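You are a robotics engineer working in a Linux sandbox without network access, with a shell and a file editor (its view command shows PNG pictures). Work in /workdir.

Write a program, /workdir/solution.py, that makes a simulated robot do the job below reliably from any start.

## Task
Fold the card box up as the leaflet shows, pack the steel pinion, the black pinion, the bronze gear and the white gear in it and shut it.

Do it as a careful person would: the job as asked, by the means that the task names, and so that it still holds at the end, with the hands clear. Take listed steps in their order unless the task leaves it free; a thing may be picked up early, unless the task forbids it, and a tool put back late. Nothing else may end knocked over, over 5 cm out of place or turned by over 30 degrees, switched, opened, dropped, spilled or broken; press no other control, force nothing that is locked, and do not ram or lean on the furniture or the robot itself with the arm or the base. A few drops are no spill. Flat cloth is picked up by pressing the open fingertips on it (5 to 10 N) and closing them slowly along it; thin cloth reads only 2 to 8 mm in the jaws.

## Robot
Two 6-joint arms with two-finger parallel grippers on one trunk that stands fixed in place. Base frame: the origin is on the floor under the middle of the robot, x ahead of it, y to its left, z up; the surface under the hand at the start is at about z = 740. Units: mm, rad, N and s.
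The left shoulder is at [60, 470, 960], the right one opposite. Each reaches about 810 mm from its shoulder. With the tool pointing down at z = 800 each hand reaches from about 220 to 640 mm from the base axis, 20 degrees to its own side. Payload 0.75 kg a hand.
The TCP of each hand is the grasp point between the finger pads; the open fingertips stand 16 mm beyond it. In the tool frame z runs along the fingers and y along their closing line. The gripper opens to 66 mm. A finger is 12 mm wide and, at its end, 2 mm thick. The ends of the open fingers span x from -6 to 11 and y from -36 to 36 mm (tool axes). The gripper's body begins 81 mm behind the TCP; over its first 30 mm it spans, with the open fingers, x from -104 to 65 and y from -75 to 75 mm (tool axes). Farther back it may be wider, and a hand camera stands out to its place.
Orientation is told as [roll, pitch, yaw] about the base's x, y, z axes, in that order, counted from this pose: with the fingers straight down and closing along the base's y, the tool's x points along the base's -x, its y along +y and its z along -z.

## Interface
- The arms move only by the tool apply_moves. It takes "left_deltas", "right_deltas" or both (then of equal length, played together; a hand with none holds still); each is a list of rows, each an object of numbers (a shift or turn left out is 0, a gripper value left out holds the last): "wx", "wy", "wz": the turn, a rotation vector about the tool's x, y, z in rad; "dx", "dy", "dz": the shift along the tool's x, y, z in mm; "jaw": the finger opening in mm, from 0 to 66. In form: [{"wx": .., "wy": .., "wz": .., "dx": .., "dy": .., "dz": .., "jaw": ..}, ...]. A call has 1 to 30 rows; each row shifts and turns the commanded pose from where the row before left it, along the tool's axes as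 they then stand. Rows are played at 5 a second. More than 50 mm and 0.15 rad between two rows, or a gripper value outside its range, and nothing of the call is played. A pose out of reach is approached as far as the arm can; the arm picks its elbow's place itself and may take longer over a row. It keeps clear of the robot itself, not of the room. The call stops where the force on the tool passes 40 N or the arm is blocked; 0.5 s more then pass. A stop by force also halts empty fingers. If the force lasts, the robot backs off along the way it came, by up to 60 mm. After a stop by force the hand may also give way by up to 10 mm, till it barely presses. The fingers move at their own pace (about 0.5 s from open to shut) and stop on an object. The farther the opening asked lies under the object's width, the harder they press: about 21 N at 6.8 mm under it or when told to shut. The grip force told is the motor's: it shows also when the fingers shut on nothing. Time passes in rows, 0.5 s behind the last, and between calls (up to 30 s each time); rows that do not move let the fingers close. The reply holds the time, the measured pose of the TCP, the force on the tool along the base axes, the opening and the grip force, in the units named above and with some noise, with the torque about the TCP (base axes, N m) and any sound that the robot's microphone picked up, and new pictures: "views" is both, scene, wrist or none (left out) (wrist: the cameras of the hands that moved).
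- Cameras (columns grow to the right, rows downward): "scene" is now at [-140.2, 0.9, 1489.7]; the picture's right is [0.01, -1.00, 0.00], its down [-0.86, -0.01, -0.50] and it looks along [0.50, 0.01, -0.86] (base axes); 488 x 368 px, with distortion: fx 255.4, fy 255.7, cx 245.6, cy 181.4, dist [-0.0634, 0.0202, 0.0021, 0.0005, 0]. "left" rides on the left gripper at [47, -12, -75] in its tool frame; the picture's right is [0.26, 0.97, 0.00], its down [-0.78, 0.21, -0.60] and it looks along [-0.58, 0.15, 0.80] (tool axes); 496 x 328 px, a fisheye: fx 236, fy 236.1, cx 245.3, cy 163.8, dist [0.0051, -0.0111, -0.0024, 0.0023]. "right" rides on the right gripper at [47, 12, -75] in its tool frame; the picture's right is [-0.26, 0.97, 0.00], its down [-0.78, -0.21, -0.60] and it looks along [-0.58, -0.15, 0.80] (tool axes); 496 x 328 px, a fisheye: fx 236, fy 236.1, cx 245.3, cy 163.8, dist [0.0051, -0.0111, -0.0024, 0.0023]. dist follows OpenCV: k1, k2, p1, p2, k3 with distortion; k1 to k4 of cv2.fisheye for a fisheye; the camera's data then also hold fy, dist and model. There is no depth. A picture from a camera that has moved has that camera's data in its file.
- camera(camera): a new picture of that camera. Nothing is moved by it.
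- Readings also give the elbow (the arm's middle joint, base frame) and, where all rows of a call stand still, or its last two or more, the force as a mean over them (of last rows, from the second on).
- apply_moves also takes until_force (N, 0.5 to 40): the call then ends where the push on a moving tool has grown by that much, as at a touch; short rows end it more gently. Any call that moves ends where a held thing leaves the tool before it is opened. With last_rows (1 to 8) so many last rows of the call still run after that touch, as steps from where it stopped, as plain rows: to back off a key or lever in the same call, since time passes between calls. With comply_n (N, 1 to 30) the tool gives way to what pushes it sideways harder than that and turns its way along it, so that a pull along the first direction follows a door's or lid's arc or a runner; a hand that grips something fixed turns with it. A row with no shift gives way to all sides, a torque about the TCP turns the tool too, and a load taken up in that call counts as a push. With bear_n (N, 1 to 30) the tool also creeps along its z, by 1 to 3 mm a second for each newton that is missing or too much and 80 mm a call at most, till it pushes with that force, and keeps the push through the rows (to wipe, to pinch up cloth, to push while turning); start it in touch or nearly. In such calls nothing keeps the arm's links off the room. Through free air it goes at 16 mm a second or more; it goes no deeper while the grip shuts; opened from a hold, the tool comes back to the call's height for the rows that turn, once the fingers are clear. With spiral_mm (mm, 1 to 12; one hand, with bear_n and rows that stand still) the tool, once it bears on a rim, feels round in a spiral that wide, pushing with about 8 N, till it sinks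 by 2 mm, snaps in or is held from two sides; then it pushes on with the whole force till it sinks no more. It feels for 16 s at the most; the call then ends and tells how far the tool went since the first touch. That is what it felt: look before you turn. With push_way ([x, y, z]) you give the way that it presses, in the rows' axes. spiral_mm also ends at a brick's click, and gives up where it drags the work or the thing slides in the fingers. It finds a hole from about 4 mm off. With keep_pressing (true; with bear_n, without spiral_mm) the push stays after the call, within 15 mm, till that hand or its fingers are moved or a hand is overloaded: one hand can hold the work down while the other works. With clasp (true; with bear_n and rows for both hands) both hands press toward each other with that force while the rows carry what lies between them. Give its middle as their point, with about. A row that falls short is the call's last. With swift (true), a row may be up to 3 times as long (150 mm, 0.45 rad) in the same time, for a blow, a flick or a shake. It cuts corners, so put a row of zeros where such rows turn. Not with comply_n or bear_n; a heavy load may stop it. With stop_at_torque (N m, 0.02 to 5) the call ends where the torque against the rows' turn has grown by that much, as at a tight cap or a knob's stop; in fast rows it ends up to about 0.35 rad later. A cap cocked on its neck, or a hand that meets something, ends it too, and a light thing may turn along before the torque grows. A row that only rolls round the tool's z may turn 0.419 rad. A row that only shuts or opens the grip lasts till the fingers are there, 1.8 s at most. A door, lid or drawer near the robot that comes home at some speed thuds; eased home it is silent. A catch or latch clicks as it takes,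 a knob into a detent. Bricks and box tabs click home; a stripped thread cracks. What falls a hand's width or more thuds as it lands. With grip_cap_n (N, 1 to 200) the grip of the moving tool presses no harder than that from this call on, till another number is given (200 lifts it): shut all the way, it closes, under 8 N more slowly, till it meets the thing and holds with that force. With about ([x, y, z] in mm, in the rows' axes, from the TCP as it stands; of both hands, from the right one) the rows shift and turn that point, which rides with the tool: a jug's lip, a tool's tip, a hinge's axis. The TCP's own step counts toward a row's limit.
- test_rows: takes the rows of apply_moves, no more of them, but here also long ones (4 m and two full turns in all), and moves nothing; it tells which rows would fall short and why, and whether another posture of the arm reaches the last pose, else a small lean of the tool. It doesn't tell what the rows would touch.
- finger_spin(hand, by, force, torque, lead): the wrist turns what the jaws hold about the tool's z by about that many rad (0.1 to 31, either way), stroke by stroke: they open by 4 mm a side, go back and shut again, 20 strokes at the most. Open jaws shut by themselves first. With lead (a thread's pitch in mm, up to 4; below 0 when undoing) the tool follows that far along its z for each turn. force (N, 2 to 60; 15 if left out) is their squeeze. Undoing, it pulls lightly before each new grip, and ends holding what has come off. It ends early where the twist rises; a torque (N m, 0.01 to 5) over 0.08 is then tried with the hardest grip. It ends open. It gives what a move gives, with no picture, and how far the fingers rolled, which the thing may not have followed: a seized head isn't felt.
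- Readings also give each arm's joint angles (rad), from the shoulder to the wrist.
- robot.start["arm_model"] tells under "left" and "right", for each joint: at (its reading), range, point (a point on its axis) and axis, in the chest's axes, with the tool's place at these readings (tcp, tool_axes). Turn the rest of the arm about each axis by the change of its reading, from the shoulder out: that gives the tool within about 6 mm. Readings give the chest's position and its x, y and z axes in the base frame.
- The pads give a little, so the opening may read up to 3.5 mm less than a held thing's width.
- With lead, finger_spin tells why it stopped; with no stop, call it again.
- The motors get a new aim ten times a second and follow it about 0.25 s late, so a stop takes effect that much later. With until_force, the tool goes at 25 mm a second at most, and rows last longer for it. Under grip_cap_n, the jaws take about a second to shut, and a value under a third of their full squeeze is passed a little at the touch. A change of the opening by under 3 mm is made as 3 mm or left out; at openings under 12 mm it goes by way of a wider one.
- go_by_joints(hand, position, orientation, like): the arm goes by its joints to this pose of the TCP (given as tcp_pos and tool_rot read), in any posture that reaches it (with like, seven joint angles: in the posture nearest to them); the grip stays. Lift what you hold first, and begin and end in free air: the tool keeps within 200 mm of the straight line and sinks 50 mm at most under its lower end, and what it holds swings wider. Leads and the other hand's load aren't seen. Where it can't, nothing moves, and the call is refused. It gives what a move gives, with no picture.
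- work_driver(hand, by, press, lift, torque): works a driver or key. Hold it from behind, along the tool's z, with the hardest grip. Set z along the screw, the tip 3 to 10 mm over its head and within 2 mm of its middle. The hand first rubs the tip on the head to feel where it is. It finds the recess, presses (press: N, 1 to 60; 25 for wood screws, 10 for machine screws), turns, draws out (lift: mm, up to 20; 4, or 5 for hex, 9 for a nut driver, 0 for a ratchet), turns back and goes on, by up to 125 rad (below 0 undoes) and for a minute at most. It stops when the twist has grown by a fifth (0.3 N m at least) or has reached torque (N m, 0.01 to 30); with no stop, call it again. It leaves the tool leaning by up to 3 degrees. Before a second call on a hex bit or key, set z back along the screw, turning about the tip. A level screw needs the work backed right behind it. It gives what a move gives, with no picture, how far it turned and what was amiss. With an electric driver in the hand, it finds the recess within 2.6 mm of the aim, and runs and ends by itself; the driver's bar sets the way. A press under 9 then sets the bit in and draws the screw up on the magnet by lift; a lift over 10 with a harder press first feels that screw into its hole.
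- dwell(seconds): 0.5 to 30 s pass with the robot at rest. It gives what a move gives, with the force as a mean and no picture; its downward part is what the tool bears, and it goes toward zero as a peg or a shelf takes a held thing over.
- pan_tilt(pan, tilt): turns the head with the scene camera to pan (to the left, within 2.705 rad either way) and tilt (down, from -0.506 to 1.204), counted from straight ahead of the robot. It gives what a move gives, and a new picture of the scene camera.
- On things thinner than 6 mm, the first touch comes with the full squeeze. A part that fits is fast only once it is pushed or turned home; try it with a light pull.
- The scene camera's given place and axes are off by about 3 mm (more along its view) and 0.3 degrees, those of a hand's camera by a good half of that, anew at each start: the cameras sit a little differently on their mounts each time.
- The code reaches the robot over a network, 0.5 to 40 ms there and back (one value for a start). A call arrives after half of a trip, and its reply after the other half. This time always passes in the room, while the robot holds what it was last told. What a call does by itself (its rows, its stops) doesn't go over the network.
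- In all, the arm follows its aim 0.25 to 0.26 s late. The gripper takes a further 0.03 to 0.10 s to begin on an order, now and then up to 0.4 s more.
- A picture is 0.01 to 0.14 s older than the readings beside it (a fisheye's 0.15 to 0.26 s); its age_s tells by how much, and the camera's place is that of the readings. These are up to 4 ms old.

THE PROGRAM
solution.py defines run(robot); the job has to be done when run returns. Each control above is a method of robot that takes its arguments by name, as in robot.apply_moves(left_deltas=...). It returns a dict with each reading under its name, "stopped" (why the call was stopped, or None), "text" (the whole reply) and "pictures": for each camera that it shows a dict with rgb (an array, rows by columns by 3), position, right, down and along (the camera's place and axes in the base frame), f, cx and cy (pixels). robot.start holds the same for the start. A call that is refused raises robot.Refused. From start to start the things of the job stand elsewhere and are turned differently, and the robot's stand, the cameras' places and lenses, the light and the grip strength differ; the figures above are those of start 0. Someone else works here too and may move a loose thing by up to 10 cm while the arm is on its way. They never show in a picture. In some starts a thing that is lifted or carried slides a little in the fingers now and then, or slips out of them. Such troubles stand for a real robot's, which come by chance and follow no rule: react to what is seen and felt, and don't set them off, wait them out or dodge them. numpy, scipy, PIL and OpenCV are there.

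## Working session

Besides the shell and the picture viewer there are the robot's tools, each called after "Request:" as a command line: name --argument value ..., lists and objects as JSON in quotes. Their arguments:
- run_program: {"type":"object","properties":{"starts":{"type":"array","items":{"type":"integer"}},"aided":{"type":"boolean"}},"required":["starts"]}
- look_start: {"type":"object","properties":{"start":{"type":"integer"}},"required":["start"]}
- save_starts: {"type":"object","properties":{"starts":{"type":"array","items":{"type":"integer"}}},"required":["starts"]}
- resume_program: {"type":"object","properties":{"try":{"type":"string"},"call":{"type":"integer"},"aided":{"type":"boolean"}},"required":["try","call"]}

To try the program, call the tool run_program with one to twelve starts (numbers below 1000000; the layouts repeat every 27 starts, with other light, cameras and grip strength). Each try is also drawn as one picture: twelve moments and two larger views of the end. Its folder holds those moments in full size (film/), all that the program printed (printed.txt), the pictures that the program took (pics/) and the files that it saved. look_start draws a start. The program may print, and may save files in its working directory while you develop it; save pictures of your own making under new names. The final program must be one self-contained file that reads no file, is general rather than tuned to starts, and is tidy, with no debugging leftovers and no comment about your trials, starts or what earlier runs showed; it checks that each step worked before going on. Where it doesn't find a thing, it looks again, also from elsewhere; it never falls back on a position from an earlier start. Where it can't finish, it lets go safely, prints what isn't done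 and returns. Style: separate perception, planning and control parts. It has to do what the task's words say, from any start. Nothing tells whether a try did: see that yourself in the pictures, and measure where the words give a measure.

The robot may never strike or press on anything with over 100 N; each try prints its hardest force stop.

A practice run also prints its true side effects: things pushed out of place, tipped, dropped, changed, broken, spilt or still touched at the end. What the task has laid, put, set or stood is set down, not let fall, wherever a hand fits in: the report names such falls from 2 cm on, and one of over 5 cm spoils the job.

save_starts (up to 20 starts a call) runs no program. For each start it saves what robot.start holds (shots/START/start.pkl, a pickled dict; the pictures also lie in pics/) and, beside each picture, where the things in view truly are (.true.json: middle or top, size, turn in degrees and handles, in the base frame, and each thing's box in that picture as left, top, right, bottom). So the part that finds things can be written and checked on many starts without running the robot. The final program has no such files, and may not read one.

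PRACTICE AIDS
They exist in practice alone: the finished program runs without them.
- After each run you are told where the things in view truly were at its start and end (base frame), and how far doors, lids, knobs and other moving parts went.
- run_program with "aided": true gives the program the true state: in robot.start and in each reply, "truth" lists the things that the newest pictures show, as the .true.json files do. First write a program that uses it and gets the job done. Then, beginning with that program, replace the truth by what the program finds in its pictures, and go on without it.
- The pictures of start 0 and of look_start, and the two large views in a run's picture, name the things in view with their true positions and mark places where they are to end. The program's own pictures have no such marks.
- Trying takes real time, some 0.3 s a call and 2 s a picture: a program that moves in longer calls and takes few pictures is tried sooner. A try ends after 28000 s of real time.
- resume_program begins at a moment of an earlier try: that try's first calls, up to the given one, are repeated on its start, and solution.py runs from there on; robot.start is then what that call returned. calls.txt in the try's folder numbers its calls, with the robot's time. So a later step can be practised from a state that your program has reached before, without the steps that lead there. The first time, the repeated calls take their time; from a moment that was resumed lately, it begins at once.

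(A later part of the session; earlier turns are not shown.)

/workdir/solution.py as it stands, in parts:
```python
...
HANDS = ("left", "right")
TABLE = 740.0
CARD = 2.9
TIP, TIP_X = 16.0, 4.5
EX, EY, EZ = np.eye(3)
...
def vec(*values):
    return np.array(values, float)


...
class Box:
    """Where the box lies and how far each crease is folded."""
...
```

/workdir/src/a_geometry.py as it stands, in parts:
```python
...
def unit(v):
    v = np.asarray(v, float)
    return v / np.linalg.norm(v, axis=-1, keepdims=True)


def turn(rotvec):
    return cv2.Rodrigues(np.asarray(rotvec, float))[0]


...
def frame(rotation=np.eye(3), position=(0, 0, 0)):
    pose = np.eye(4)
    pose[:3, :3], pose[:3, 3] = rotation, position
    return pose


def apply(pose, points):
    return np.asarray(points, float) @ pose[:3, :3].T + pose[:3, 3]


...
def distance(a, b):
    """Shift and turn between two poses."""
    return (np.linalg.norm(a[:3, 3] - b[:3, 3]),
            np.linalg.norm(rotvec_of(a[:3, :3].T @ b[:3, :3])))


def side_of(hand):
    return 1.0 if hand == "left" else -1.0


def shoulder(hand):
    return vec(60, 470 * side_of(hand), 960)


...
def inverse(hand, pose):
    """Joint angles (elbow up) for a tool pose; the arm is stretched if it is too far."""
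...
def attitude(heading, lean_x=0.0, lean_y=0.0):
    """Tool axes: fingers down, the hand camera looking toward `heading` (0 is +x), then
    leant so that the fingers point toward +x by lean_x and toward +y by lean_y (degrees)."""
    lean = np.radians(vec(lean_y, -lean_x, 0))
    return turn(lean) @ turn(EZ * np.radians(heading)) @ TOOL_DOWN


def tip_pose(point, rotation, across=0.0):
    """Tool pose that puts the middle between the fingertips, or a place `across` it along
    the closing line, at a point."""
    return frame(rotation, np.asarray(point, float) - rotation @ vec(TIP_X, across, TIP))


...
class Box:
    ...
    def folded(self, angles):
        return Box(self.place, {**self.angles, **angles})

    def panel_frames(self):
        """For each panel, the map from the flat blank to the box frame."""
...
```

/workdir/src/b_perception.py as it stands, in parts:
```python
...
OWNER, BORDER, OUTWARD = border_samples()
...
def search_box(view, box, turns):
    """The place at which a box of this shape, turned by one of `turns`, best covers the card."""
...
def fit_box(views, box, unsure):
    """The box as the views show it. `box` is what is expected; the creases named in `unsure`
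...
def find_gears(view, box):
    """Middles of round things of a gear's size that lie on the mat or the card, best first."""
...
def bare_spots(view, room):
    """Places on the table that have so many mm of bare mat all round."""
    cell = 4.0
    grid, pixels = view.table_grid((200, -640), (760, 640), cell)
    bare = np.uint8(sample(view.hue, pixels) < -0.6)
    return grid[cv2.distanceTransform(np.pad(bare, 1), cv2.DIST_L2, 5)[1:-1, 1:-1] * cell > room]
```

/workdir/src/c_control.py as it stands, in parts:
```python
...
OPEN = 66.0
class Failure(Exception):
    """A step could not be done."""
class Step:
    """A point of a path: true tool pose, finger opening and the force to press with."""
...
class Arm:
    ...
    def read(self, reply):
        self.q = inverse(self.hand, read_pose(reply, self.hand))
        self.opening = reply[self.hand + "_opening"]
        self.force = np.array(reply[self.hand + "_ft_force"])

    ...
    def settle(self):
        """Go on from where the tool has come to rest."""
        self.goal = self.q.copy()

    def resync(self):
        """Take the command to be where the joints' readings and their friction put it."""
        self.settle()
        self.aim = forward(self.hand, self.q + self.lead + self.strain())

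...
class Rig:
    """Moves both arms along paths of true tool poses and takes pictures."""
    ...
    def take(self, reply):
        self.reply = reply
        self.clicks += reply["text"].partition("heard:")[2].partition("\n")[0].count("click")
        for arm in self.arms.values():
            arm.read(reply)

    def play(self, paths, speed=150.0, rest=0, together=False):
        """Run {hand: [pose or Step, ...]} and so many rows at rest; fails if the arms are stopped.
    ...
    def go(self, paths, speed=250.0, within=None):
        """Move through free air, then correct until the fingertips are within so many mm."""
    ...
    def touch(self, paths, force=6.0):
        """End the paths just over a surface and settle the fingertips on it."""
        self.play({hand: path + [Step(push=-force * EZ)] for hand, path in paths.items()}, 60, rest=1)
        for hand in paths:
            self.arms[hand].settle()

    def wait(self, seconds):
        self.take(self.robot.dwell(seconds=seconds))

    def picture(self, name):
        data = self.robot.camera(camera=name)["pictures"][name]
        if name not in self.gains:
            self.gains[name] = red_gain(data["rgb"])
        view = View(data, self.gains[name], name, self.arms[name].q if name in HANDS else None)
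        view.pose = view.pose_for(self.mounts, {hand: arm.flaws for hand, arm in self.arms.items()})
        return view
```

```bash
cd /workdir && cat > src/d_plan.py <<'E'


# ----------------------------------------------------------------------------
# Planning: where the hands, the box and the gears go
# ----------------------------------------------------------------------------
SIDES = {"near": -1, "far": 1}
ENDS = {"front": -1, "back": 1}
FREE = np.zeros(3)
# Places of the box at which both arms can work on a panel, clear of the robot's base plate.
WORK = {"near": (408, 45, 0), "far": (354, -80, 0), "front": (375, -45, 0), "back": (375, 45, 0),
        "lid": (360, 14, 0)}
# Per side wall: attitude of the prying hand (a low corner of its fingertip leads), holder's lean.
PRYING = {"near": (attitude(105, 8, 15), 33), "far": (attitude(78, -12, 21), 28)}
SLOTS = {"left": ((32, 33), (-32, 33), (-32, -24), (32, -24)),
         "right": ((32, -24), (-32, -24), (-32, 33), (32, 33))}
DISC, HUB_TOP = 11.0, 19.0  # heights of a gear
REACH = 580.0  # from the shoulder to the wrist
PACK_LEAN = 12


def at(box, point, rotation, finger=None, jaw=None, push=None):
    """A step with the fingertips' middle, or the tip on the side `finger`, at a point of the
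    box frame."""
    across = 0.0 if finger is None else np.sign(rotation[:, 1] @ finger) * jaw / 2
    force = None if push is None else box.pose[:3, :3] @ np.asarray(push, float)
    return Step(box.pose @ tip_pose(point, rotation, across), jaw, force)


def on(box, angles, panel, point):
    """Where a point of the flat blank is in the box frame with the creases at these angles."""
    return apply(box.folded(angles).panel_frames()[panel], point)


def axes(closing, fingers):
    return np.array([np.cross(closing, fingers), closing, fingers]).T


def between(a, b, degrees):
    return a * np.cos(np.radians(degrees)) + b * np.sin(np.radians(degrees))


def swung(out, degrees):
    """Direction of a panel that lay along `out` and is raised, and the way that it moves."""
    return between(out, EZ, degrees), between(EZ, -out, degrees)


def leaning(hand, lean, lean_x=0.0):
    """Fingers closing along x and pointing away from the hand's own side, its bulk outward."""
    s = side_of(hand)
    return attitude(90 * s, lean_x, -lean * s)


def stretch(hand, pose):
    return np.linalg.norm(apply(pose, -200 * EZ) - shoulder(hand))


def home(hand):
    """Out of the head camera's sight of the work."""
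    return tip_pose((300, 520 * side_of(hand), TABLE + 170), attitude(0))


def viewpoint(hand, target, rotation, far):
    """A pose within reach from which the hand's camera looks at a target from so far away."""
    s = side_of(hand)
    camera, sight = vec(47, -12 * s, -75), unit((-0.58, 0.15 * s, 0.8))
    pose = frame(rotation, target - rotation @ (camera + far * sight))
    while stretch(hand, pose) > REACH - 20:
        pose[:2, 3] += 5 * unit((shoulder(hand) - pose[:3, 3])[:2] * (0.3, 1))
    return pose


def survey_poses(hand, box):
    """Views of the blank with the wrist turned every way, which show up the arm's flaws."""
    s = side_of(hand)
    middle = np.maximum(apply(box.pose, (0, 60, 0)), (340, -np.inf, 0))
    views = ((0, -20, 0, 280, 20), (0, -20, 30, 240, 80), (90, 5, -15, 260, 20), (130, 10, -5, 260, -20),
             (90, -15, 15, 300, 80), (0, 10, 10, 290, 20), (-45, -10, 15, 240, 20), (-90, 0, 26, 230, 20),
             (-70, -15, 5, 270, -10), (0, -10, 40, 250, 20))
    return [viewpoint(hand, middle + s * aside * EY, attitude(-s * heading, lean_x, -s * lean_y), far)
            for heading, lean_x, lean_y, far, aside in views]


def drag_pose(box, hand, spot, height):
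    return tip_pose(apply(box.pose, (*spot, height)), leaning(hand, 15, -10))


def drag_spots(start, end):
    """A spot on the flat card for each hand that it can reach all the way."""
    def merit(hand, spot):
        poses = [drag_pose(box, hand, spot, 0) for box in (start, end)]
        room = min(min(pose[0, 3] - 245, REACH - stretch(hand, pose)) for pose in poses)
        return min(room, 15) - 0.05 * abs(spot[0]) + 0.02 * abs(spot[1])

    walled = max(start.angles["near side"], start.angles["far side"]) > 20
    rows = {"left": (150, 175, 200), "right": (-135,) if walled else (-30, -60, -110)}
    return {hand: max(((x, y) for x in range(-60, 61, 15) for y in rows[hand]),
                      key=lambda spot: merit(hand, spot)) for hand in HANDS}


def swept_area(box):
    """All that the card covers on its way to and between the work places."""
    places = [box.place + share * (WORK["near"] - box.place) for share in np.linspace(0, 1, 8)]
    for a, b in (("near", "far"), ("far", "front"), ("front", "back"), ("back", "lid")):
        places += list(np.linspace(WORK[a], WORK[b], 5))
    return cKDTree(np.vstack([apply(Box(place).pose, BORDER)[:, :2] for place in places]))


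def gear_pose(hand, point, height, lean):
    """Fingers leaning away from the shoulder, their lowest edge so high over a point."""
    way = unit(point - shoulder(hand)[:2])
    rotation = attitude(np.degrees(np.arctan2(way[1], way[0])), *(lean * way))
    lowest = min(1, lean / 20) * TIP_X * rotation[:, 0]
    return tip_pose(vec(*point, TABLE + height) - lowest, rotation)


def gear_lean(hand, point):
    """The least lean at which a hand reaches a gear."""
    return next((lean for lean in range(PACK_LEAN, 46, 2)
                 if stretch(hand, gear_pose(hand, point, DISC, lean)) < REACH), None)


def gear_hand(point):
    return "left" if point[1] > 0 else "right"


def parking_spot(hand, lean, spots, area):
    """Of the bare spots, one near the hand's far corner that the card never comes to."""
    s = side_of(hand)
    spots = spots[(spots[:, 0] < 565) & (spots[:, 1] * s > 300) & (spots[:, 1] * s < 500)]
    spots = spots[area.query(spots)[0] > 52]
    for spot in sorted(spots, key=lambda spot: np.linalg.norm(spot - (560, 490 * s))):
        if inverse(hand, gear_pose(hand, spot, DISC, lean))[4] > 0.25:
            return spot
    raise Failure("no room to set a gear aside")


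def ear_grip(box, side, end, angle, jaw, high=30, force=0.0):
    """The fingers across an ear from above, with the ear folded to this angle."""
    out, away = SIDES[side] * EX, ENDS[end] * EY
    up, inward = swung(out, np.interp(angle, (0, 45), (box.angles[f"{side} side"], 86)))
    fingers = between(-up, between(away, inward, max(angle, 10)), 8 if side == "near" else 5)
    closing = SIDES[side] * np.cross(between(away, inward, max(angle, 10)), up)
    point = 81.5 * out + 78.2 * away + 1.5 * EZ + high * up + 45 * between(away, inward, angle)
    return at(box, point, axes(closing, fingers), jaw=jaw, push=force * between(away, inward, angle + 90))


def roll_finger(box, front, bend, radius, lean, force, drag=0.0, back=0.0):
    """The leading fingertip on the inner wall, which is bent by `bend` from the front wall."""
    rim = min(90, 0.58 * bend)
    wall = box.folded({"front": front, "rim": rim, "inner": bend - rim}).panel_frames()["inner"]
    return at(box, apply(wall, (0, -141.4 - radius, -back)), attitude(0, -5, lean), EY, OPEN,
              force * wall[:3, 2] - drag * wall[:3, 1])


def lid_carry(box, back, lid):
    """The lower finger under the flap, with the back wall and the lid at these angles."""
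    rotation = attitude(0, -10, -np.interp(back + lid, (55, 110), (35, 25)))
    inward = rotation[:, 2] if back + lid < 60 else -swung(EY, back + lid)[0]
    edge = on(box, {"back": back, "lid": lid}, "flap", (0, 330, 0))
    return at(box, edge + 32 * inward, rotation, EY, np.interp(back, (40, 70), (OPEN, 28)))


def wing_grip(box, side, angle, jaw, along=115):
    """The fingers across a wing from the flap's end, with the wing folded to this angle."""
    lid = box.panel_frames()["lid"]
    wing, normal = (lid[:3, :3] @ way for way in swung(SIDES[side] * EX, angle))
    lean = np.interp(angle, (60, 135), (8, 33 if side == "near" else 22))
    point = apply(lid, (77 * SIDES[side], 134.6 + along, CARD / 2)) + 33 * wing
    return at(box, point, axes(-normal, -between(lid[:3, 1], wing, lean)), jaw=jaw)


def flap_grip(box, angle, jaw, out=24):
    """The fingers across the flap, which they fold to this angle while they draw the lid back."""
    give = np.interp(angle, (40, 110), (0, 1))
    angles = {"flap": angle, "back": box.angles["back"] - 9 * give, "lid": box.angles["lid"] - 7 * give}
    flap = box.folded(angles).panel_frames()["flap"]
    fingers = -between(flap[:3, 1], -flap[:3, 0], np.interp(angle, (20, 110), (0, 25)))
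    return at(box, apply(flap, (0, 287.4 + out, CARD / 2)), axes(-flap[:3, 2], fingers), jaw=jaw)


def behind_lid(box, back, lid, up, gap=0.0):
    """The upper finger on the lid's outer face, so far up from its hinge."""
    point = on(box, {"back": back, "lid": lid}, "lid", (0, 134.6 + up, -gap))
    return at(box, point, attitude(0, -5, -60), -EY, 56, FREE)


def astride(box, inner, outer, push=FREE):
    """One fingertip at each of two points in the box's middle plane, `inner` nearer its middle."""
    line = inner - outer
    lean = np.degrees(np.arctan(line[2] / line[1]))
    return at(box, inner, attitude(0, -5, lean), line, min(OPEN, np.linalg.norm(line)), push)


def over_hinge(box, lid):
    """One finger keeps the back wall upright while the other bends the lid down."""
    angles = {"back": 90, "lid": lid}
    return astride(box, on(box, angles, "lid", (0, 179.6, 0)), on(box, angles, "back", (0, 121.5, 0)), -8 * EY)


def over_flap(box, lid, flap, gap=0.0, push=FREE):
    """One finger holds the lid down while the other bends the flap in."""
    angles = {"back": 90, "lid": lid, "flap": flap}
    return astride(box, on(box, angles, "lid", (0, 250.6, -gap)), on(box, angles, "flap", (0, 315.4, -gap)), push)


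def on_lid(box, lid, lean, jaw):
    point = on(box, {"back": 90, "lid": lid}, "lid", (0, 250.6, 0))
    return at(box, point, attitude(0, -5, lean), EY, jaw, FREE)
E
cat > src/e_job.py <<'E'


# ----------------------------------------------------------------------------
# The job
# ----------------------------------------------------------------------------
class Job:
    """The leaflet's steps. Each begins and ends with the hands at home and is checked by a look."""

    def __init__(self, robot):
        self.rig = Rig(robot)
        self.box = None
        self.scene = None
        self.doing = "finding the box"

    def do(self):
        self.survey()
        self.fold()
        self.pack()
        self.attempt("shutting the lid", self.shut, self.is_shut)

    def fold(self):
        def over(name, least):
            return lambda: self.box.angles[name] > least

        for side in SIDES:
            self.attempt(f"folding the {side} side up", lambda: self.fold_side(side), over(f"{side} side", 76), 6)
        for end in ENDS:
            self.attempt(f"folding the {end} ears in", lambda: self.fold_ears(end), lambda: not self.open_ears(end))
        self.attempt("raising the front wall", self.raise_front, over("front", 28), 6)
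        self.attempt("rolling the inner wall over", self.roll_front, over("inner", 70))
        self.attempt("pressing the tabs home", self.seat_tabs, lambda: self.rig.clicks >= 2)
        self.attempt("raising the back wall", self.raise_back, over("back", 25))
        for side in SIDES:
            self.attempt(f"folding the {side} wing", lambda: self.fold_wing(side), over(f"{side} wing", 76))
        self.attempt("folding the flap", self.fold_flap, over("flap", 48))

    def attempt(self, name, action, done, tries=4):
        """Act and look until the step is done. An action marks the creases that it works on."""
        for _ in range(tries):
            self.doing = name
            if done():
                return
            self.unsure = {}
            try:
                action()
            except Failure as problem:
                print(f"{name}: {problem}")
            self.let_go()
            self.look(self.unsure)
        if not done():
            raise Failure("it did not work in several tries")

    # Looking

    def find_blank(self):
        """Look for the flat blank with the head, turning it if need be."""
        for pan, tilt in ((0, 0.95), (0.4, 0.95), (-0.4, 0.95)):
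            self.rig.turn_head(pan, tilt)
            scene = self.rig.picture("scene")
            box, agree = fit_box([scene], search_box(scene, Box((350, 0, 0)), range(-72, 73, 4)), ())
            if agree > 60:
                return scene, box
        raise Failure("the blank is not in sight")

    def survey(self):
        """Find the blank and calibrate arms and cameras on it."""
        rig = self.rig
        rig.go({hand: [home(hand)] for hand in HANDS})
        for _ in range(3):
            scene, box = self.find_blank()
            views = [scene]
            for hand in HANDS:
                for pose in survey_poses(hand, box):
                    rig.go({hand: [pose]}, 300)
                    views.append(rig.picture(hand))
                rig.go({hand: [home(hand)]}, 300)
            if distance(self.find_blank()[1].pose, box.pose)[0] > 3:
                continue
            self.box, mounts, flaws, agree = calibrate(views, box)
            if np.median(agree) > 60:
                rig.calibrate(mounts, flaws)
                return self.look()
        raise Failure("the pictures of the blank do not agree")

    def inspect(self, point):
        """A picture from straight over a point of the box, by the nearer hand."""
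        target = apply(self.box.pose, point)
        hand = gear_hand(target)
        self.rig.go({hand: [viewpoint(hand, target, attitude(0, -22), 300)]}, 300)
        view = self.rig.picture(hand)
        self.rig.go({hand: [home(hand)]}, 300)
        return view

    def look(self, unsure=None):
        """Update the box; `unsure` gives the angles hoped for at the creases just worked on."""
        unsure = unsure or {}
        self.scene = self.rig.picture("scene")
        expected = search_box(self.scene, self.box.folded(unsure), range(-24, 25, 3))
        self.box, agree = fit_box([self.scene], expected, unsure)
        if any("side" in name or "ear" in name for name in unsure):
            end = 1 if self.box.place[1] > 0 else -1
            views = [self.scene, self.inspect((0, 70 * end, 0))]
            self.box, agree = fit_box(views, Box(self.box.place, expected.angles), unsure)
        if agree < 30:
            raise Failure("the box is not to be seen as expected")

    def tip(self, hand, finger=None):
        """Where the fingertips' middle, or the tip on the side `finger`, is in the box frame."""
        arm = self.rig.arms[hand]
        pose = np.linalg.inv(self.box.pose) @ arm.pose
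        across = 0.0 if finger is None else np.sign(pose[:3, 1] @ finger) * arm.jaw / 2
        return apply(pose, (TIP_X, across, TIP))

    # Holding and moving the box

    def hold(self, hand, y, rotation, force):
        """Press the box's floor on the table with shut fingers."""
        rig, box = self.rig, self.box
        rig.go({hand: [at(box, (0, y - 40 * np.sign(rotation[1, 2]), 110), rotation, jaw=0),
                       at(box, (0, y, 60), rotation), at(box, (0, y, 16), rotation)]})
        rig.touch({hand: [at(box, (0, y, 7), rotation)]})
        rig.play({hand: [Step(push=-force * EZ)]}, 100)

    def let_go(self):
        """Ease off, open the fingers, back out and go home."""
        rig = self.rig
        for hand in sorted(HANDS, key=lambda hand: -rig.arms[hand].push[2]):
            arm = rig.arms[hand]
            if distance(arm.target, home(hand))[0] < 10:
                continue
            rig.play({hand: [Step(push=FREE, jaw=max(arm.jaw, arm.opening + 14))]}, rest=2)
            arm.resync()
            rise = max(30, TABLE + 120 - arm.target[2, 3])
            way = unit(EZ - arm.target[:3, 2])
            rig.go({hand: [frame(position=rise * way) @ arm.target, Step(home(hand), OPEN)]}, 300)

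    def bring(self, name):
        """Slide the blank to a work place, with no gear in its way."""
        for _ in range(5):
            self.clear_gears()
            shift, swing = distance(self.box.pose, Box(WORK[name]).pose)
            if shift < 12 and swing < 0.05:
                return
            self.drag(Box(WORK[name], self.box.angles))
            self.let_go()
            self.look()
        raise Failure("the blank does not slide into place")

    def drag(self, end):
        rig, start = self.rig, self.box
        spots = drag_spots(start, end)

        def over(box, hand, height):
            return drag_pose(box, hand, spots[hand], height)

        rig.go({hand: [Step(over(start, hand, 90), 0), over(start, hand, 16)] for hand in HANDS})
        rig.touch({hand: [over(start, hand, 6)] for hand in HANDS}, 7)
        paths = {hand: [] for hand in HANDS}
        for hand, path in paths.items():
            off = rig.arms[hand].target @ np.linalg.inv(over(start, hand, 0))
            for place in np.linspace(start.place, end.place, 7)[1:]:
                way = over(Box(place), hand, 0)[:3, 3] - over(start, hand, 0)[:3, 3]
                pull = 2.5 * way / max(np.linalg.norm(way), 5)
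                path.append(Step(off @ over(Box(place), hand, 0), push=pull - 7 * EZ))
        rig.play(paths, 70, rest=1, together=True)
        rig.play({hand: [Step(push=FREE), frame(position=30 * EZ) @ rig.arms[hand].target] for hand in HANDS})
        self.box = end

    # Gears

    def pick(self, hand, gear, lean):
        """Take a gear by its hub; gives how high the fingertips are over its underside."""
        rig, arm = self.rig, self.rig.arms[hand]
        rig.go({hand: [Step(gear_pose(hand, gear, 75, lean), OPEN)]})
        seen = [g for g in find_gears(rig.picture(hand), self.box) if np.linalg.norm(g - gear) < 20]
        if not seen:
            raise Failure("the gear is no longer there")
        rig.go({hand: [Step(gear_pose(hand, seen[0], 35, lean), 56), gear_pose(hand, seen[0], 16, lean)]}, 120, 1.5)
        rig.play({hand: [Step(jaw=29)]}, rest=1)
        rig.touch({hand: [gear_pose(hand, seen[0], DISC + 1, lean)]}, 4)
        rig.play({hand: [Step(jaw=0, push=-2 * EZ)]}, rest=3)
        self.check_grip(hand)
        arm.settle()
        return seen[0]

    def check_grip(self, hand):
        if not 14 < self.rig.arms[hand].opening < 54:
            raise Failure("no gear is in the fingers")

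    def carry(self, hand, lean, way, floor=0.0):
        """Carry the gear through (point, height of its underside) and set it down at the end."""
        rig, spot = self.rig, way[-1][0]
        path = [Step(gear_pose(hand, point, DISC + height, lean), push=FREE) for point, height in way]
        rig.go({hand: path + [gear_pose(hand, spot, DISC + floor + 7, lean)]}, 150, 2)
        self.check_grip(hand)
        rig.touch({hand: [gear_pose(hand, spot, DISC + floor + 1, lean)]}, 5)
        rig.play({hand: [Step(jaw=rig.arms[hand].opening + 12, push=FREE)]}, rest=3)
        rig.go({hand: [gear_pose(hand, spot, 95, lean)]}, 150)

    def park(self, gear):
        hand = gear_hand(gear)
        lean = gear_lean(hand, gear)
        if lean is None:
            raise Failure("a gear is out of reach")
        spot = parking_spot(hand, lean, bare_spots(self.scene, 44), swept_area(self.box))
        gear = self.pick(hand, gear, lean)
        self.carry(hand, lean, [(gear, 26), (spot, 26)])

    def clear_gears(self):
        """Set aside the gears that lie in the card's way."""
        def in_the_way():
            area = swept_area(self.box)
            gears = [gear for gear in find_gears(self.scene, self.box) if area.query(gear)[0] < 44
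                     or abs(gear[1]) < 300]
            return sorted(gears, key=lambda gear: -abs(gear[1]))

        doing, unsure = self.doing, self.unsure
        self.attempt("setting the gears aside", lambda: self.park(in_the_way()[0]), lambda: not in_the_way(), 12)
        self.doing, self.unsure = doing, unsure

    def sort_gears(self, views):
        """The gears seen in the box, in its frame, and those outside, in the base frame."""
        inside, outside = [], []
        for view in views:
            for gear in find_gears(view, self.box):
                local = apply(np.linalg.inv(self.box.pose), (*gear, TABLE))[:2]
                group, point = (inside, local) if np.abs(local).max() < 80 else (outside, gear)
                if all(np.linalg.norm(point - other) > 25 for other in group):
                    group.append(point)
        return inside, outside

    def pack(self):
        self.packed = []
        self.attempt("packing the gears", self.pack_one, lambda: len(self.packed) >= 4, 14)

    def pack_one(self):
        outside = self.sort_gears([self.scene])[1]
        if not outside:
            raise Failure("no gear is in sight")
        gear = min(outside, key=lambda gear: abs(gear[1]))
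        hand = gear_hand(gear)
        if gear_lean(hand, gear) != PACK_LEAN:
            return self.park(gear)
        slot = next(slot for slot in SLOTS[hand] if slot not in self.packed)
        spot, gate = (apply(self.box.pose, (x, y, 0))[:2] for x, y in (slot, (150, min(slot[1], 0))))
        gear = self.pick(hand, gear, PACK_LEAN)
        lane = [(vec(535, y), 26) for y in (gear[1] - 50 * side_of(hand), gate[1] + 60 * side_of(hand))]
        self.carry(hand, PACK_LEAN, [(gear, 26), *lane, (gate, 26), (gate, 68), (spot, 68)], CARD)
        self.packed.append(slot)

    # Leaflet steps 2 and 3: side walls and ears

    def pry(self, hinge, out, width, rotation, upto, aside=FREE, room=3):
        """Raise a flat panel by friction on its edge until it keeps a gap, then set the right
        fingertip down before that gap. The left fingers rest on the floor and first slide the
        card against the fingertip. Gives where the panel's hinge has been felt to be."""
        rig, box, holder = self.rig, self.box, self.rig.arms["left"]

        def finger(point, push=None):
            return at(box, point, rotation, out, OPEN, push)

        def on_edge(rise, down=0.0):
            angle = np.degrees(np.arcsin(rise / width))
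            along, way = swung(out, angle)
            return finger(hinge + (width - 1.5) * along, min(angle / 5, 5) * way - 13 * along - down * EZ)

        foot = hinge + (width + 6) * out
        rig.go({"right": [finger(foot + 70 * EZ), finger(foot + 15 * EZ)]}, 200, 2)
        rig.touch({"right": [finger(foot + 6 * EZ)]}, 10)
        way = box.pose[:3, :3] @ out
        rig.play({"left": [Step(frame(position=11 * way) @ holder.target, push=4 * way - 7 * EZ)]}, 30, rest=1)
        holder.settle()
        hinge = self.tip("right", out) - width * out
        rig.play({"right": [on_edge(0, 10)], "left": [Step(push=9 * way - 25 * EZ)]}, 50, rest=1)
        for rise in (2, 5, 9, 13, *np.arange(15, width - 3, 2.0)):
            rig.play({"right": [on_edge(rise)]}, 20)
            reach = self.tip("right", out) - hinge
            if np.hypot(reach @ out, reach[2]) < width - 15:
                raise Failure("the finger slipped off the edge")
            if reach[2] > width * np.sin(np.radians(upto)):
                break
        rig.wait(6)
        top = self.tip("right", out)
        hinge = top - np.sqrt(width ** 2 - reach[2] ** 2) * out - reach[2] * EZ
        foot = hinge + (width + room) * out
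        rig.play({"right": [finger(top, FREE), finger(foot + reach[2] * EZ)], "left": [Step(push=-22 * EZ)]}, 60)
        holder.settle()
        rig.touch({"right": [finger(foot + aside + 9 * EZ), finger(foot + aside + 3 * EZ)]}, 5)
        return hinge + aside

    def fold_side(self, side):
        """Pry a side wall up and sweep it far past upright, as the crease springs back."""
        self.bring(side)
        rig, box, out = self.rig, self.box, SIDES[side] * EX
        rotation, lean = PRYING[side]
        self.unsure = {f"{side} side": 85, f"{side} front ear": -10, f"{side} back ear": -10}

        def finger(angle, radius, push=FREE, jaw=OPEN):
            return at(box, hinge + radius * swung(out, angle)[0], rotation, out, jaw, push)

        def pressing(angle, lift, thrust):
            along, way = swung(out, angle)
            return lift * way - thrust * along

        rig.go({"right": [at(box, 60 * out + (0, -130, 100), rotation)]})
        self.hold("left", 16, leaning("left", lean), 7)
        hinge = self.pry(81.5 * out - 12 * EY, out, 53.5, rotation, 18, -18 * EY)
        scoop = [finger(a, 52, pressing(a, min(a / 4, 5), 12)) for a in (0, 1, 2, 3, 5, 8, 12, 16, 20, 25, 30)]
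        rig.play({"right": scoop, "left": [Step(push=6 * box.pose[:3, :3] @ out - 25 * EZ)]}, 40, rest=1)
        sweep = [finger(a - 2, np.interp(a, (30, 80), (52, 42)),
                        pressing(a, np.interp(a, (130, 148), (5, 16)), np.interp(a, (30, 70), (12, 0))),
                        np.interp(a, (50, 90), (OPEN, 26))) for a in (*range(40, 141, 10), 148)]
        rig.play({"right": sweep, "left": [Step(push=-25 * EZ)]}, 70, rest=1)
        rig.wait(6)
        back = [finger(a, 44, FREE, np.interp(a, (80, 125), (50, 26))) for a in (135, 120, 105, 90, 78)]
        rig.play({"right": back + [finger(82, 87, jaw=50)]})

    def open_ears(self, end):
        return [side for side in SIDES if self.box.angles[f"{side} {end} ear"] < 72]

    def twist(self, hand, grip, start, most, rest):
        """With the open fingers astride a panel, grip it, bend it from `start` to `most`, let
        the crease set, ease it back to where it will rest and open the fingers."""
        rig = self.rig
        rig.play({hand: [Step(jaw=0)]}, rest=3)
        rig.play({hand: [grip(a, 0, 4) for a in np.linspace(start, most, 15)[1:]]}, rest=1)
        rig.wait(6)
        rig.play({hand: [grip(a, 0, 0) for a in np.linspace(most, rest, 5)[1:]]}, 200)
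        rig.play({hand: [grip(rest, 26, 0)]}, rest=1)

    def fold_ears(self, end):
        self.bring(end)
        rig, box, away = self.rig, self.box, ENDS[end]
        hand, holder = HANDS[::away]
        self.unsure = {f"{side} {end} ear": 87 for side in SIDES}
        self.hold(holder, -40 * away, leaning(holder, 26), 26)
        for side in self.open_ears(end):
            def grip(angle, jaw, force=0.0, high=30):
                return ear_grip(box, side, end, angle, jaw, high, force)

            start = box.angles[f"{side} {end} ear"]
            rig.go({hand: [at(box, (30 * SIDES[side], 140 * away, 100), attitude(0))]})
            rig.go({hand: [grip(start, 44, high=90), grip(start, 44)]}, 200, 2)
            self.twist(hand, grip, start, 146, 88)
            rig.play({hand: [grip(88, 26, high=90)]})

    # Leaflet steps 4 and 5: front wall and inner wall

    def raise_front(self):
        self.bring("back")
        rig, box, out = self.rig, self.box, -EY
        self.unsure = {"front": 45, "rim": 8, "inner": 8}

        def finger(angle, radius, lean, jaw=40):
            return at(box, hinge + radius * swung(out, angle)[0], attitude(0, -10, lean), out, jaw, FREE)

        self.hold("left", 20, leaning("left", 26), 7)
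        hinge = self.pry(138 * out, out, 55, attitude(15, -13, 10), 36, room=16) - 56.5 * out
        rig.play({"right": [finger(3, 128, 12, OPEN), finger(1.5, 126, 35)]}, 120)
        rig.play({"right": [finger(a, r, 35) for a, r in ((1, 106), (5, 98), (14, 92), (25, 88))]}, 40, rest=1)
        rig.play({"right": [finger(a, 86, np.interp(a, (40, 100), (35, 24))) for a in range(35, 106, 10)]}, 80, rest=1)
        rig.wait(5)
        rig.play({"right": [finger(a, 86, 24) for a in (90, 75, 60)] + [finger(68, 135, 20)]}, 120)

    def roll_front(self):
        """Roll the inner wall over the ears with one finger and draw it against them."""
        rig, box = self.rig, self.box
        self.unsure = {"front": 90, "rim": 72, "inner": 105}
        front, bend = box.angles["front"], box.angles["rim"] + box.angles["inner"]

        def fingers(*poses):
            return [roll_finger(box, *pose) for pose in poses]

        self.hold("left", 20, leaning("left", 26), 27)
        rig.go({"right": fingers((front, bend, 90, 22, 0, 0, 15), (front, bend, 28, 22, 0, 0, 15))}, 200)
        rig.play({"right": fingers(
            (front + 7, bend + 8, 28, 22, 0), (70, bend + 13, 28, 22, 3), (88, bend + 17, 28, 24, 5),
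            (92, max(48, bend + 20), 28, 26, 8), (92, max(62, bend + 22), 28, 26, 8), (88, 76, 28, 26, 8), (84, 90, 28, 24, 8),
            (83, 104, 28, 22, 8), (85, 118, 28, 20, 9, 2), (88, 132, 28, 16, 9, 4), (90, 142, 32, 16, 8, 5),
            (90, 144, 38, 16, 6, 5), (90, 144, 49, 10, 5, 5))}, 50, rest=1)
        rig.arms["right"].resync()
        _, y, z = self.tip("right", EY)
        for drawn, force, lift in ((4, 12, 2), (8, 20, 4), (12, 26, 4), (17, 28, 4), (22, 28, 4), (24, 28, 0)):
            finger = at(box, (0, y - drawn, z), attitude(0, -5, max(-3, 8 - drawn)), EY, OPEN, (0, -force, lift))
            brace = box.pose[:3, :3] @ (0, min(force - 8, 15), -27)
            rig.play({"right": [finger], "left": [Step(push=brace)]}, 50, rest=1)
        rig.play({"right": fingers((90, 180, 44, -3, 0), (90, 160, 44, 5, 0), (90, 140, 44, 16, 0)),
                  "left": [Step(push=-20 * EZ)]}, 30, rest=1)
        rig.play({"right": [at(box, point, attitude(0, -5, 20), EY, OPEN) for point in ((0, -30, 70), (0, -50, 120))]})

    def seat_tabs(self):
        """Press on the wall top until the tabs click into their slots."""
        rig, box, rotation = self.rig, self.box, attitude(-90, -5, -8)
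        rig.go({"right": [at(box, (0, -78, 100), rotation, jaw=20), at(box, (0, -78, 66), rotation)]}, within=2)
        rig.touch({"right": [at(box, (0, -78, 60), rotation)]})
        for force in (12, 18, 24, 30):
            rig.play({"right": [Step(push=-force * EZ)]}, 40, rest=2)
        self.box = box.folded({"rim": 84, "inner": 96})

    # Leaflet steps 6 and 7: back wall, wings and flap

    def raise_back(self):
        """Tip the tray by its front wall so that the lid leaves the table, and lift the lid."""
        rig, box, rotation = self.rig, self.box, attitude(0, -5)
        rig.go({"right": [at(box, (0, -78, 100), rotation, jaw=40), at(box, (0, -78, 30), rotation)]}, within=2)
        rig.play({"right": [Step(jaw=0)]}, rest=3)
        grip = np.linalg.inv(box.pose) @ rig.arms["right"].target
        self.box = box = Box(WORK["lid"], box.angles)
        self.unsure = {"back": 40, "lid": 8, "flap": 0}

        def tipped(angle):
            edge, swing = vec(0, -83, 0), turn(EX * np.radians(angle))
            return box.pose @ frame(swing, edge - swing @ edge) @ grip

        def under(y, z):
            return at(box, (0, y, z), attitude(0, -10, -35), EY, OPEN)

        rig.play({"right": [tipped(0)]}, 60)
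        rig.go({"left": [under(350, 90), under(350, 10)]}, within=2)
        rig.play({"right": [tipped(5), tipped(10)]}, 50, rest=2)
        rig.play({"left": [under(305, 10)]}, 80, rest=1)
        rig.play({"right": [tipped(5), Step(tipped(0), push=-15 * EZ)]}, 50, rest=1)
        way = [lid_carry(box, back, min(0.7 * back, 18)) for back in (6, 10, 15, 22, *range(30, 91, 10))]
        rig.play({"left": way + [lid_carry(box, 90, 22)]}, 120, rest=1)
        rig.wait(6)
        rig.play({"left": [lid_carry(box, *angles) for angles in ((80, 18), (65, 12), (52, 8))]}, 120, rest=1)
        rig.go({"left": [frame(position=70 * EZ) @ rig.arms["left"].target]})

    def fold_wing(self, side):
        rig, box = self.rig, self.box
        self.unsure = {f"{side} wing": 85, "flap": -10}
        start = box.angles[f"{side} wing"]
        self.hold("right", 10, leaning("right", 26), 28)
        rig.go({"left": [wing_grip(box, side, start, 50, 215), wing_grip(box, side, start, 50)]}, 200, 3)
        self.twist("left", lambda angle, jaw, _: wing_grip(box, side, angle, jaw), start, 150, 86)
        rig.play({"left": [wing_grip(box, side, 86, 26, 215)]})

    def fold_flap(self):
        rig, box = self.rig, self.box
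        self.unsure = {"flap": 61, "back": box.angles["back"], "lid": box.angles["lid"]}
        start = box.angles["flap"]
        self.hold("right", 10, leaning("right", 26), 28)
        rig.go({"left": [flap_grip(box, start + 15, 50, 85), flap_grip(box, start, 50)]}, 200, 3)
        self.twist("left", lambda angle, jaw, _: flap_grip(box, angle, jaw), start, 110, 64)
        rig.play({"left": [flap_grip(box, 64, 30, 85), at(box, (0, 300, 240), attitude(0, -5, -30))]})

    # Leaflet step 8: the lid

    def is_shut(self):
        angles = self.box.angles
        return angles["back"] > 82 and angles["back"] + angles["lid"] > 176 and angles["flap"] > 70

    def shut(self):
        rig, box = self.rig, self.box
        back, lid, flap = (box.angles[name] for name in ("back", "lid", "flap"))
        self.unsure = {"back": 89, "lid": 91, "flap": 87}

        def stop(y, z):
            return at(box, (0, y, z), attitude(0, -5, 45), EY, 0, FREE)

        rig.go({"right": [stop(-115, 80), stop(-95, 42), stop(-83, 42)],
                "left": [behind_lid(box, back, lid, 70, 45), behind_lid(box, back, lid, 40, 12)]}, 200, 2)
        rig.play({"left": [behind_lid(box, *way) for way in np.linspace((back, lid, 40), (88, lid + 12, 44), 5)]},
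                 70, rest=1)
        for angle in np.linspace(max(lid + 13, 40), 64, 4):
            rig.play({"left": [over_hinge(box, angle)], "right": [Step(push=7 * EY)]}, 40, rest=1)
        rig.play({"left": [Step(push=FREE)], "right": [Step(push=FREE), stop(-125, 70)]}, 100)
        rig.go({"right": [at(box, (0, -120, 170), attitude(0, -5, 10)), over_flap(box, 63, flap, 25),
                          over_flap(box, 63, flap, 6)]}, 200, 3)
        rig.play({"right": [over_flap(box, 64, 65)]}, 40, rest=1)
        rig.play({"right": [over_flap(box, 64, angle, push=6 * EY) for angle in (80, 95, 108, 118)]}, 40, rest=2)
        rig.play({"right": [over_flap(box, *angles, push=6 * EY) for angles in ((72, 118), (78, 114))]}, 40, rest=2)
        rig.play({"right": [on_lid(box, 78, 22, 56), on_lid(box, 78, 4, 56), on_lid(box, 79, 4, 10),
                            on_lid(box, 91, 4, 10)]}, 40, rest=2)
        rig.wait(6)
        rig.go({"left": [frame(position=(0, 60, 50)) @ rig.arms["left"].target]})


def run(robot):
    job = Job(robot)
    try:
        job.do()
        print("The box is folded, packed and shut.")
    except (Failure, robot.Refused) as problem:
        print(f"Not done: {job.doing} and all that follows it ({problem}).")
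        job.let_go()
E
python3 - <<'E'
p='/workdir/src/c_control.py'; s=open(p).read()
s=s.replace('''    def picture(self, name):''','''    def turn_head(self, pan, tilt):
        self.take(self.robot.pan_tilt(pan=pan, tilt=tilt))

    def calibrate(self, mounts, flaws):
        self.mounts = mounts
        for hand, arm in self.arms.items():
            arm.flaws = flaws[hand]

    def picture(self, name):''')
open(p,'w').write(s)
E
```

```text
(no output)
```

```bash
cd /workdir && ls && cat build.py && wc -l src/*.py dev/*.py
```

```text
build.py
dev
mont.py
pics
runs
shots
solution.py
src
start0
tmp
tools_up.py
#!/usr/bin/env python3
# build.py [exp.py [state.pkl]] : concatenates src (+ dev helpers and an experiment) into solution.py
import sys,glob,base64,pickle
s=''.join(open(f).read() for f in sorted(glob.glob('/workdir/src/*.py')))
if len(sys.argv)>1:
    s+='\n\n'+open('/workdir/dev/dbg.py').read()
    if len(sys.argv)>2:
        b=open(sys.argv[2],'rb').read(); s+='\nSTATE=%r\n'%base64.b64encode(b); print('resume at call',pickle.loads(b)['n'])
    else: s+='\nSTATE=None\n'
    s+=open(sys.argv[1]).read()
compile(s,'solution.py','exec'); open('/workdir/solution.py','w').write(s)
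   222 src/a_geometry.py
   257 src/b_perception.py
   206 src/c_control.py
   208 src/d_plan.py
   486 src/e_job.py
    78 dev/base0.py
   214 dev/d_plan_old.py
    93 dev/dbg.py
    93 dev/dbg_old.py
    32 dev/design.py
    51 dev/dry.py
    19 dev/e1.py
    46 dev/e10.py
    30 dev/e11.py
    56 dev/e12.py
    67 dev/e13.py
    36 dev/e2.py
    14 dev/e3.py
    10 dev/e4.py
    23 dev/e5.py
     3 dev/e6.py
     5 dev/e7.py
     9 dev/e8.py
    23 dev/e9.py
    22 dev/kin.py
    34 dev/p1.py
    28 dev/s1.py
  2365 total
```

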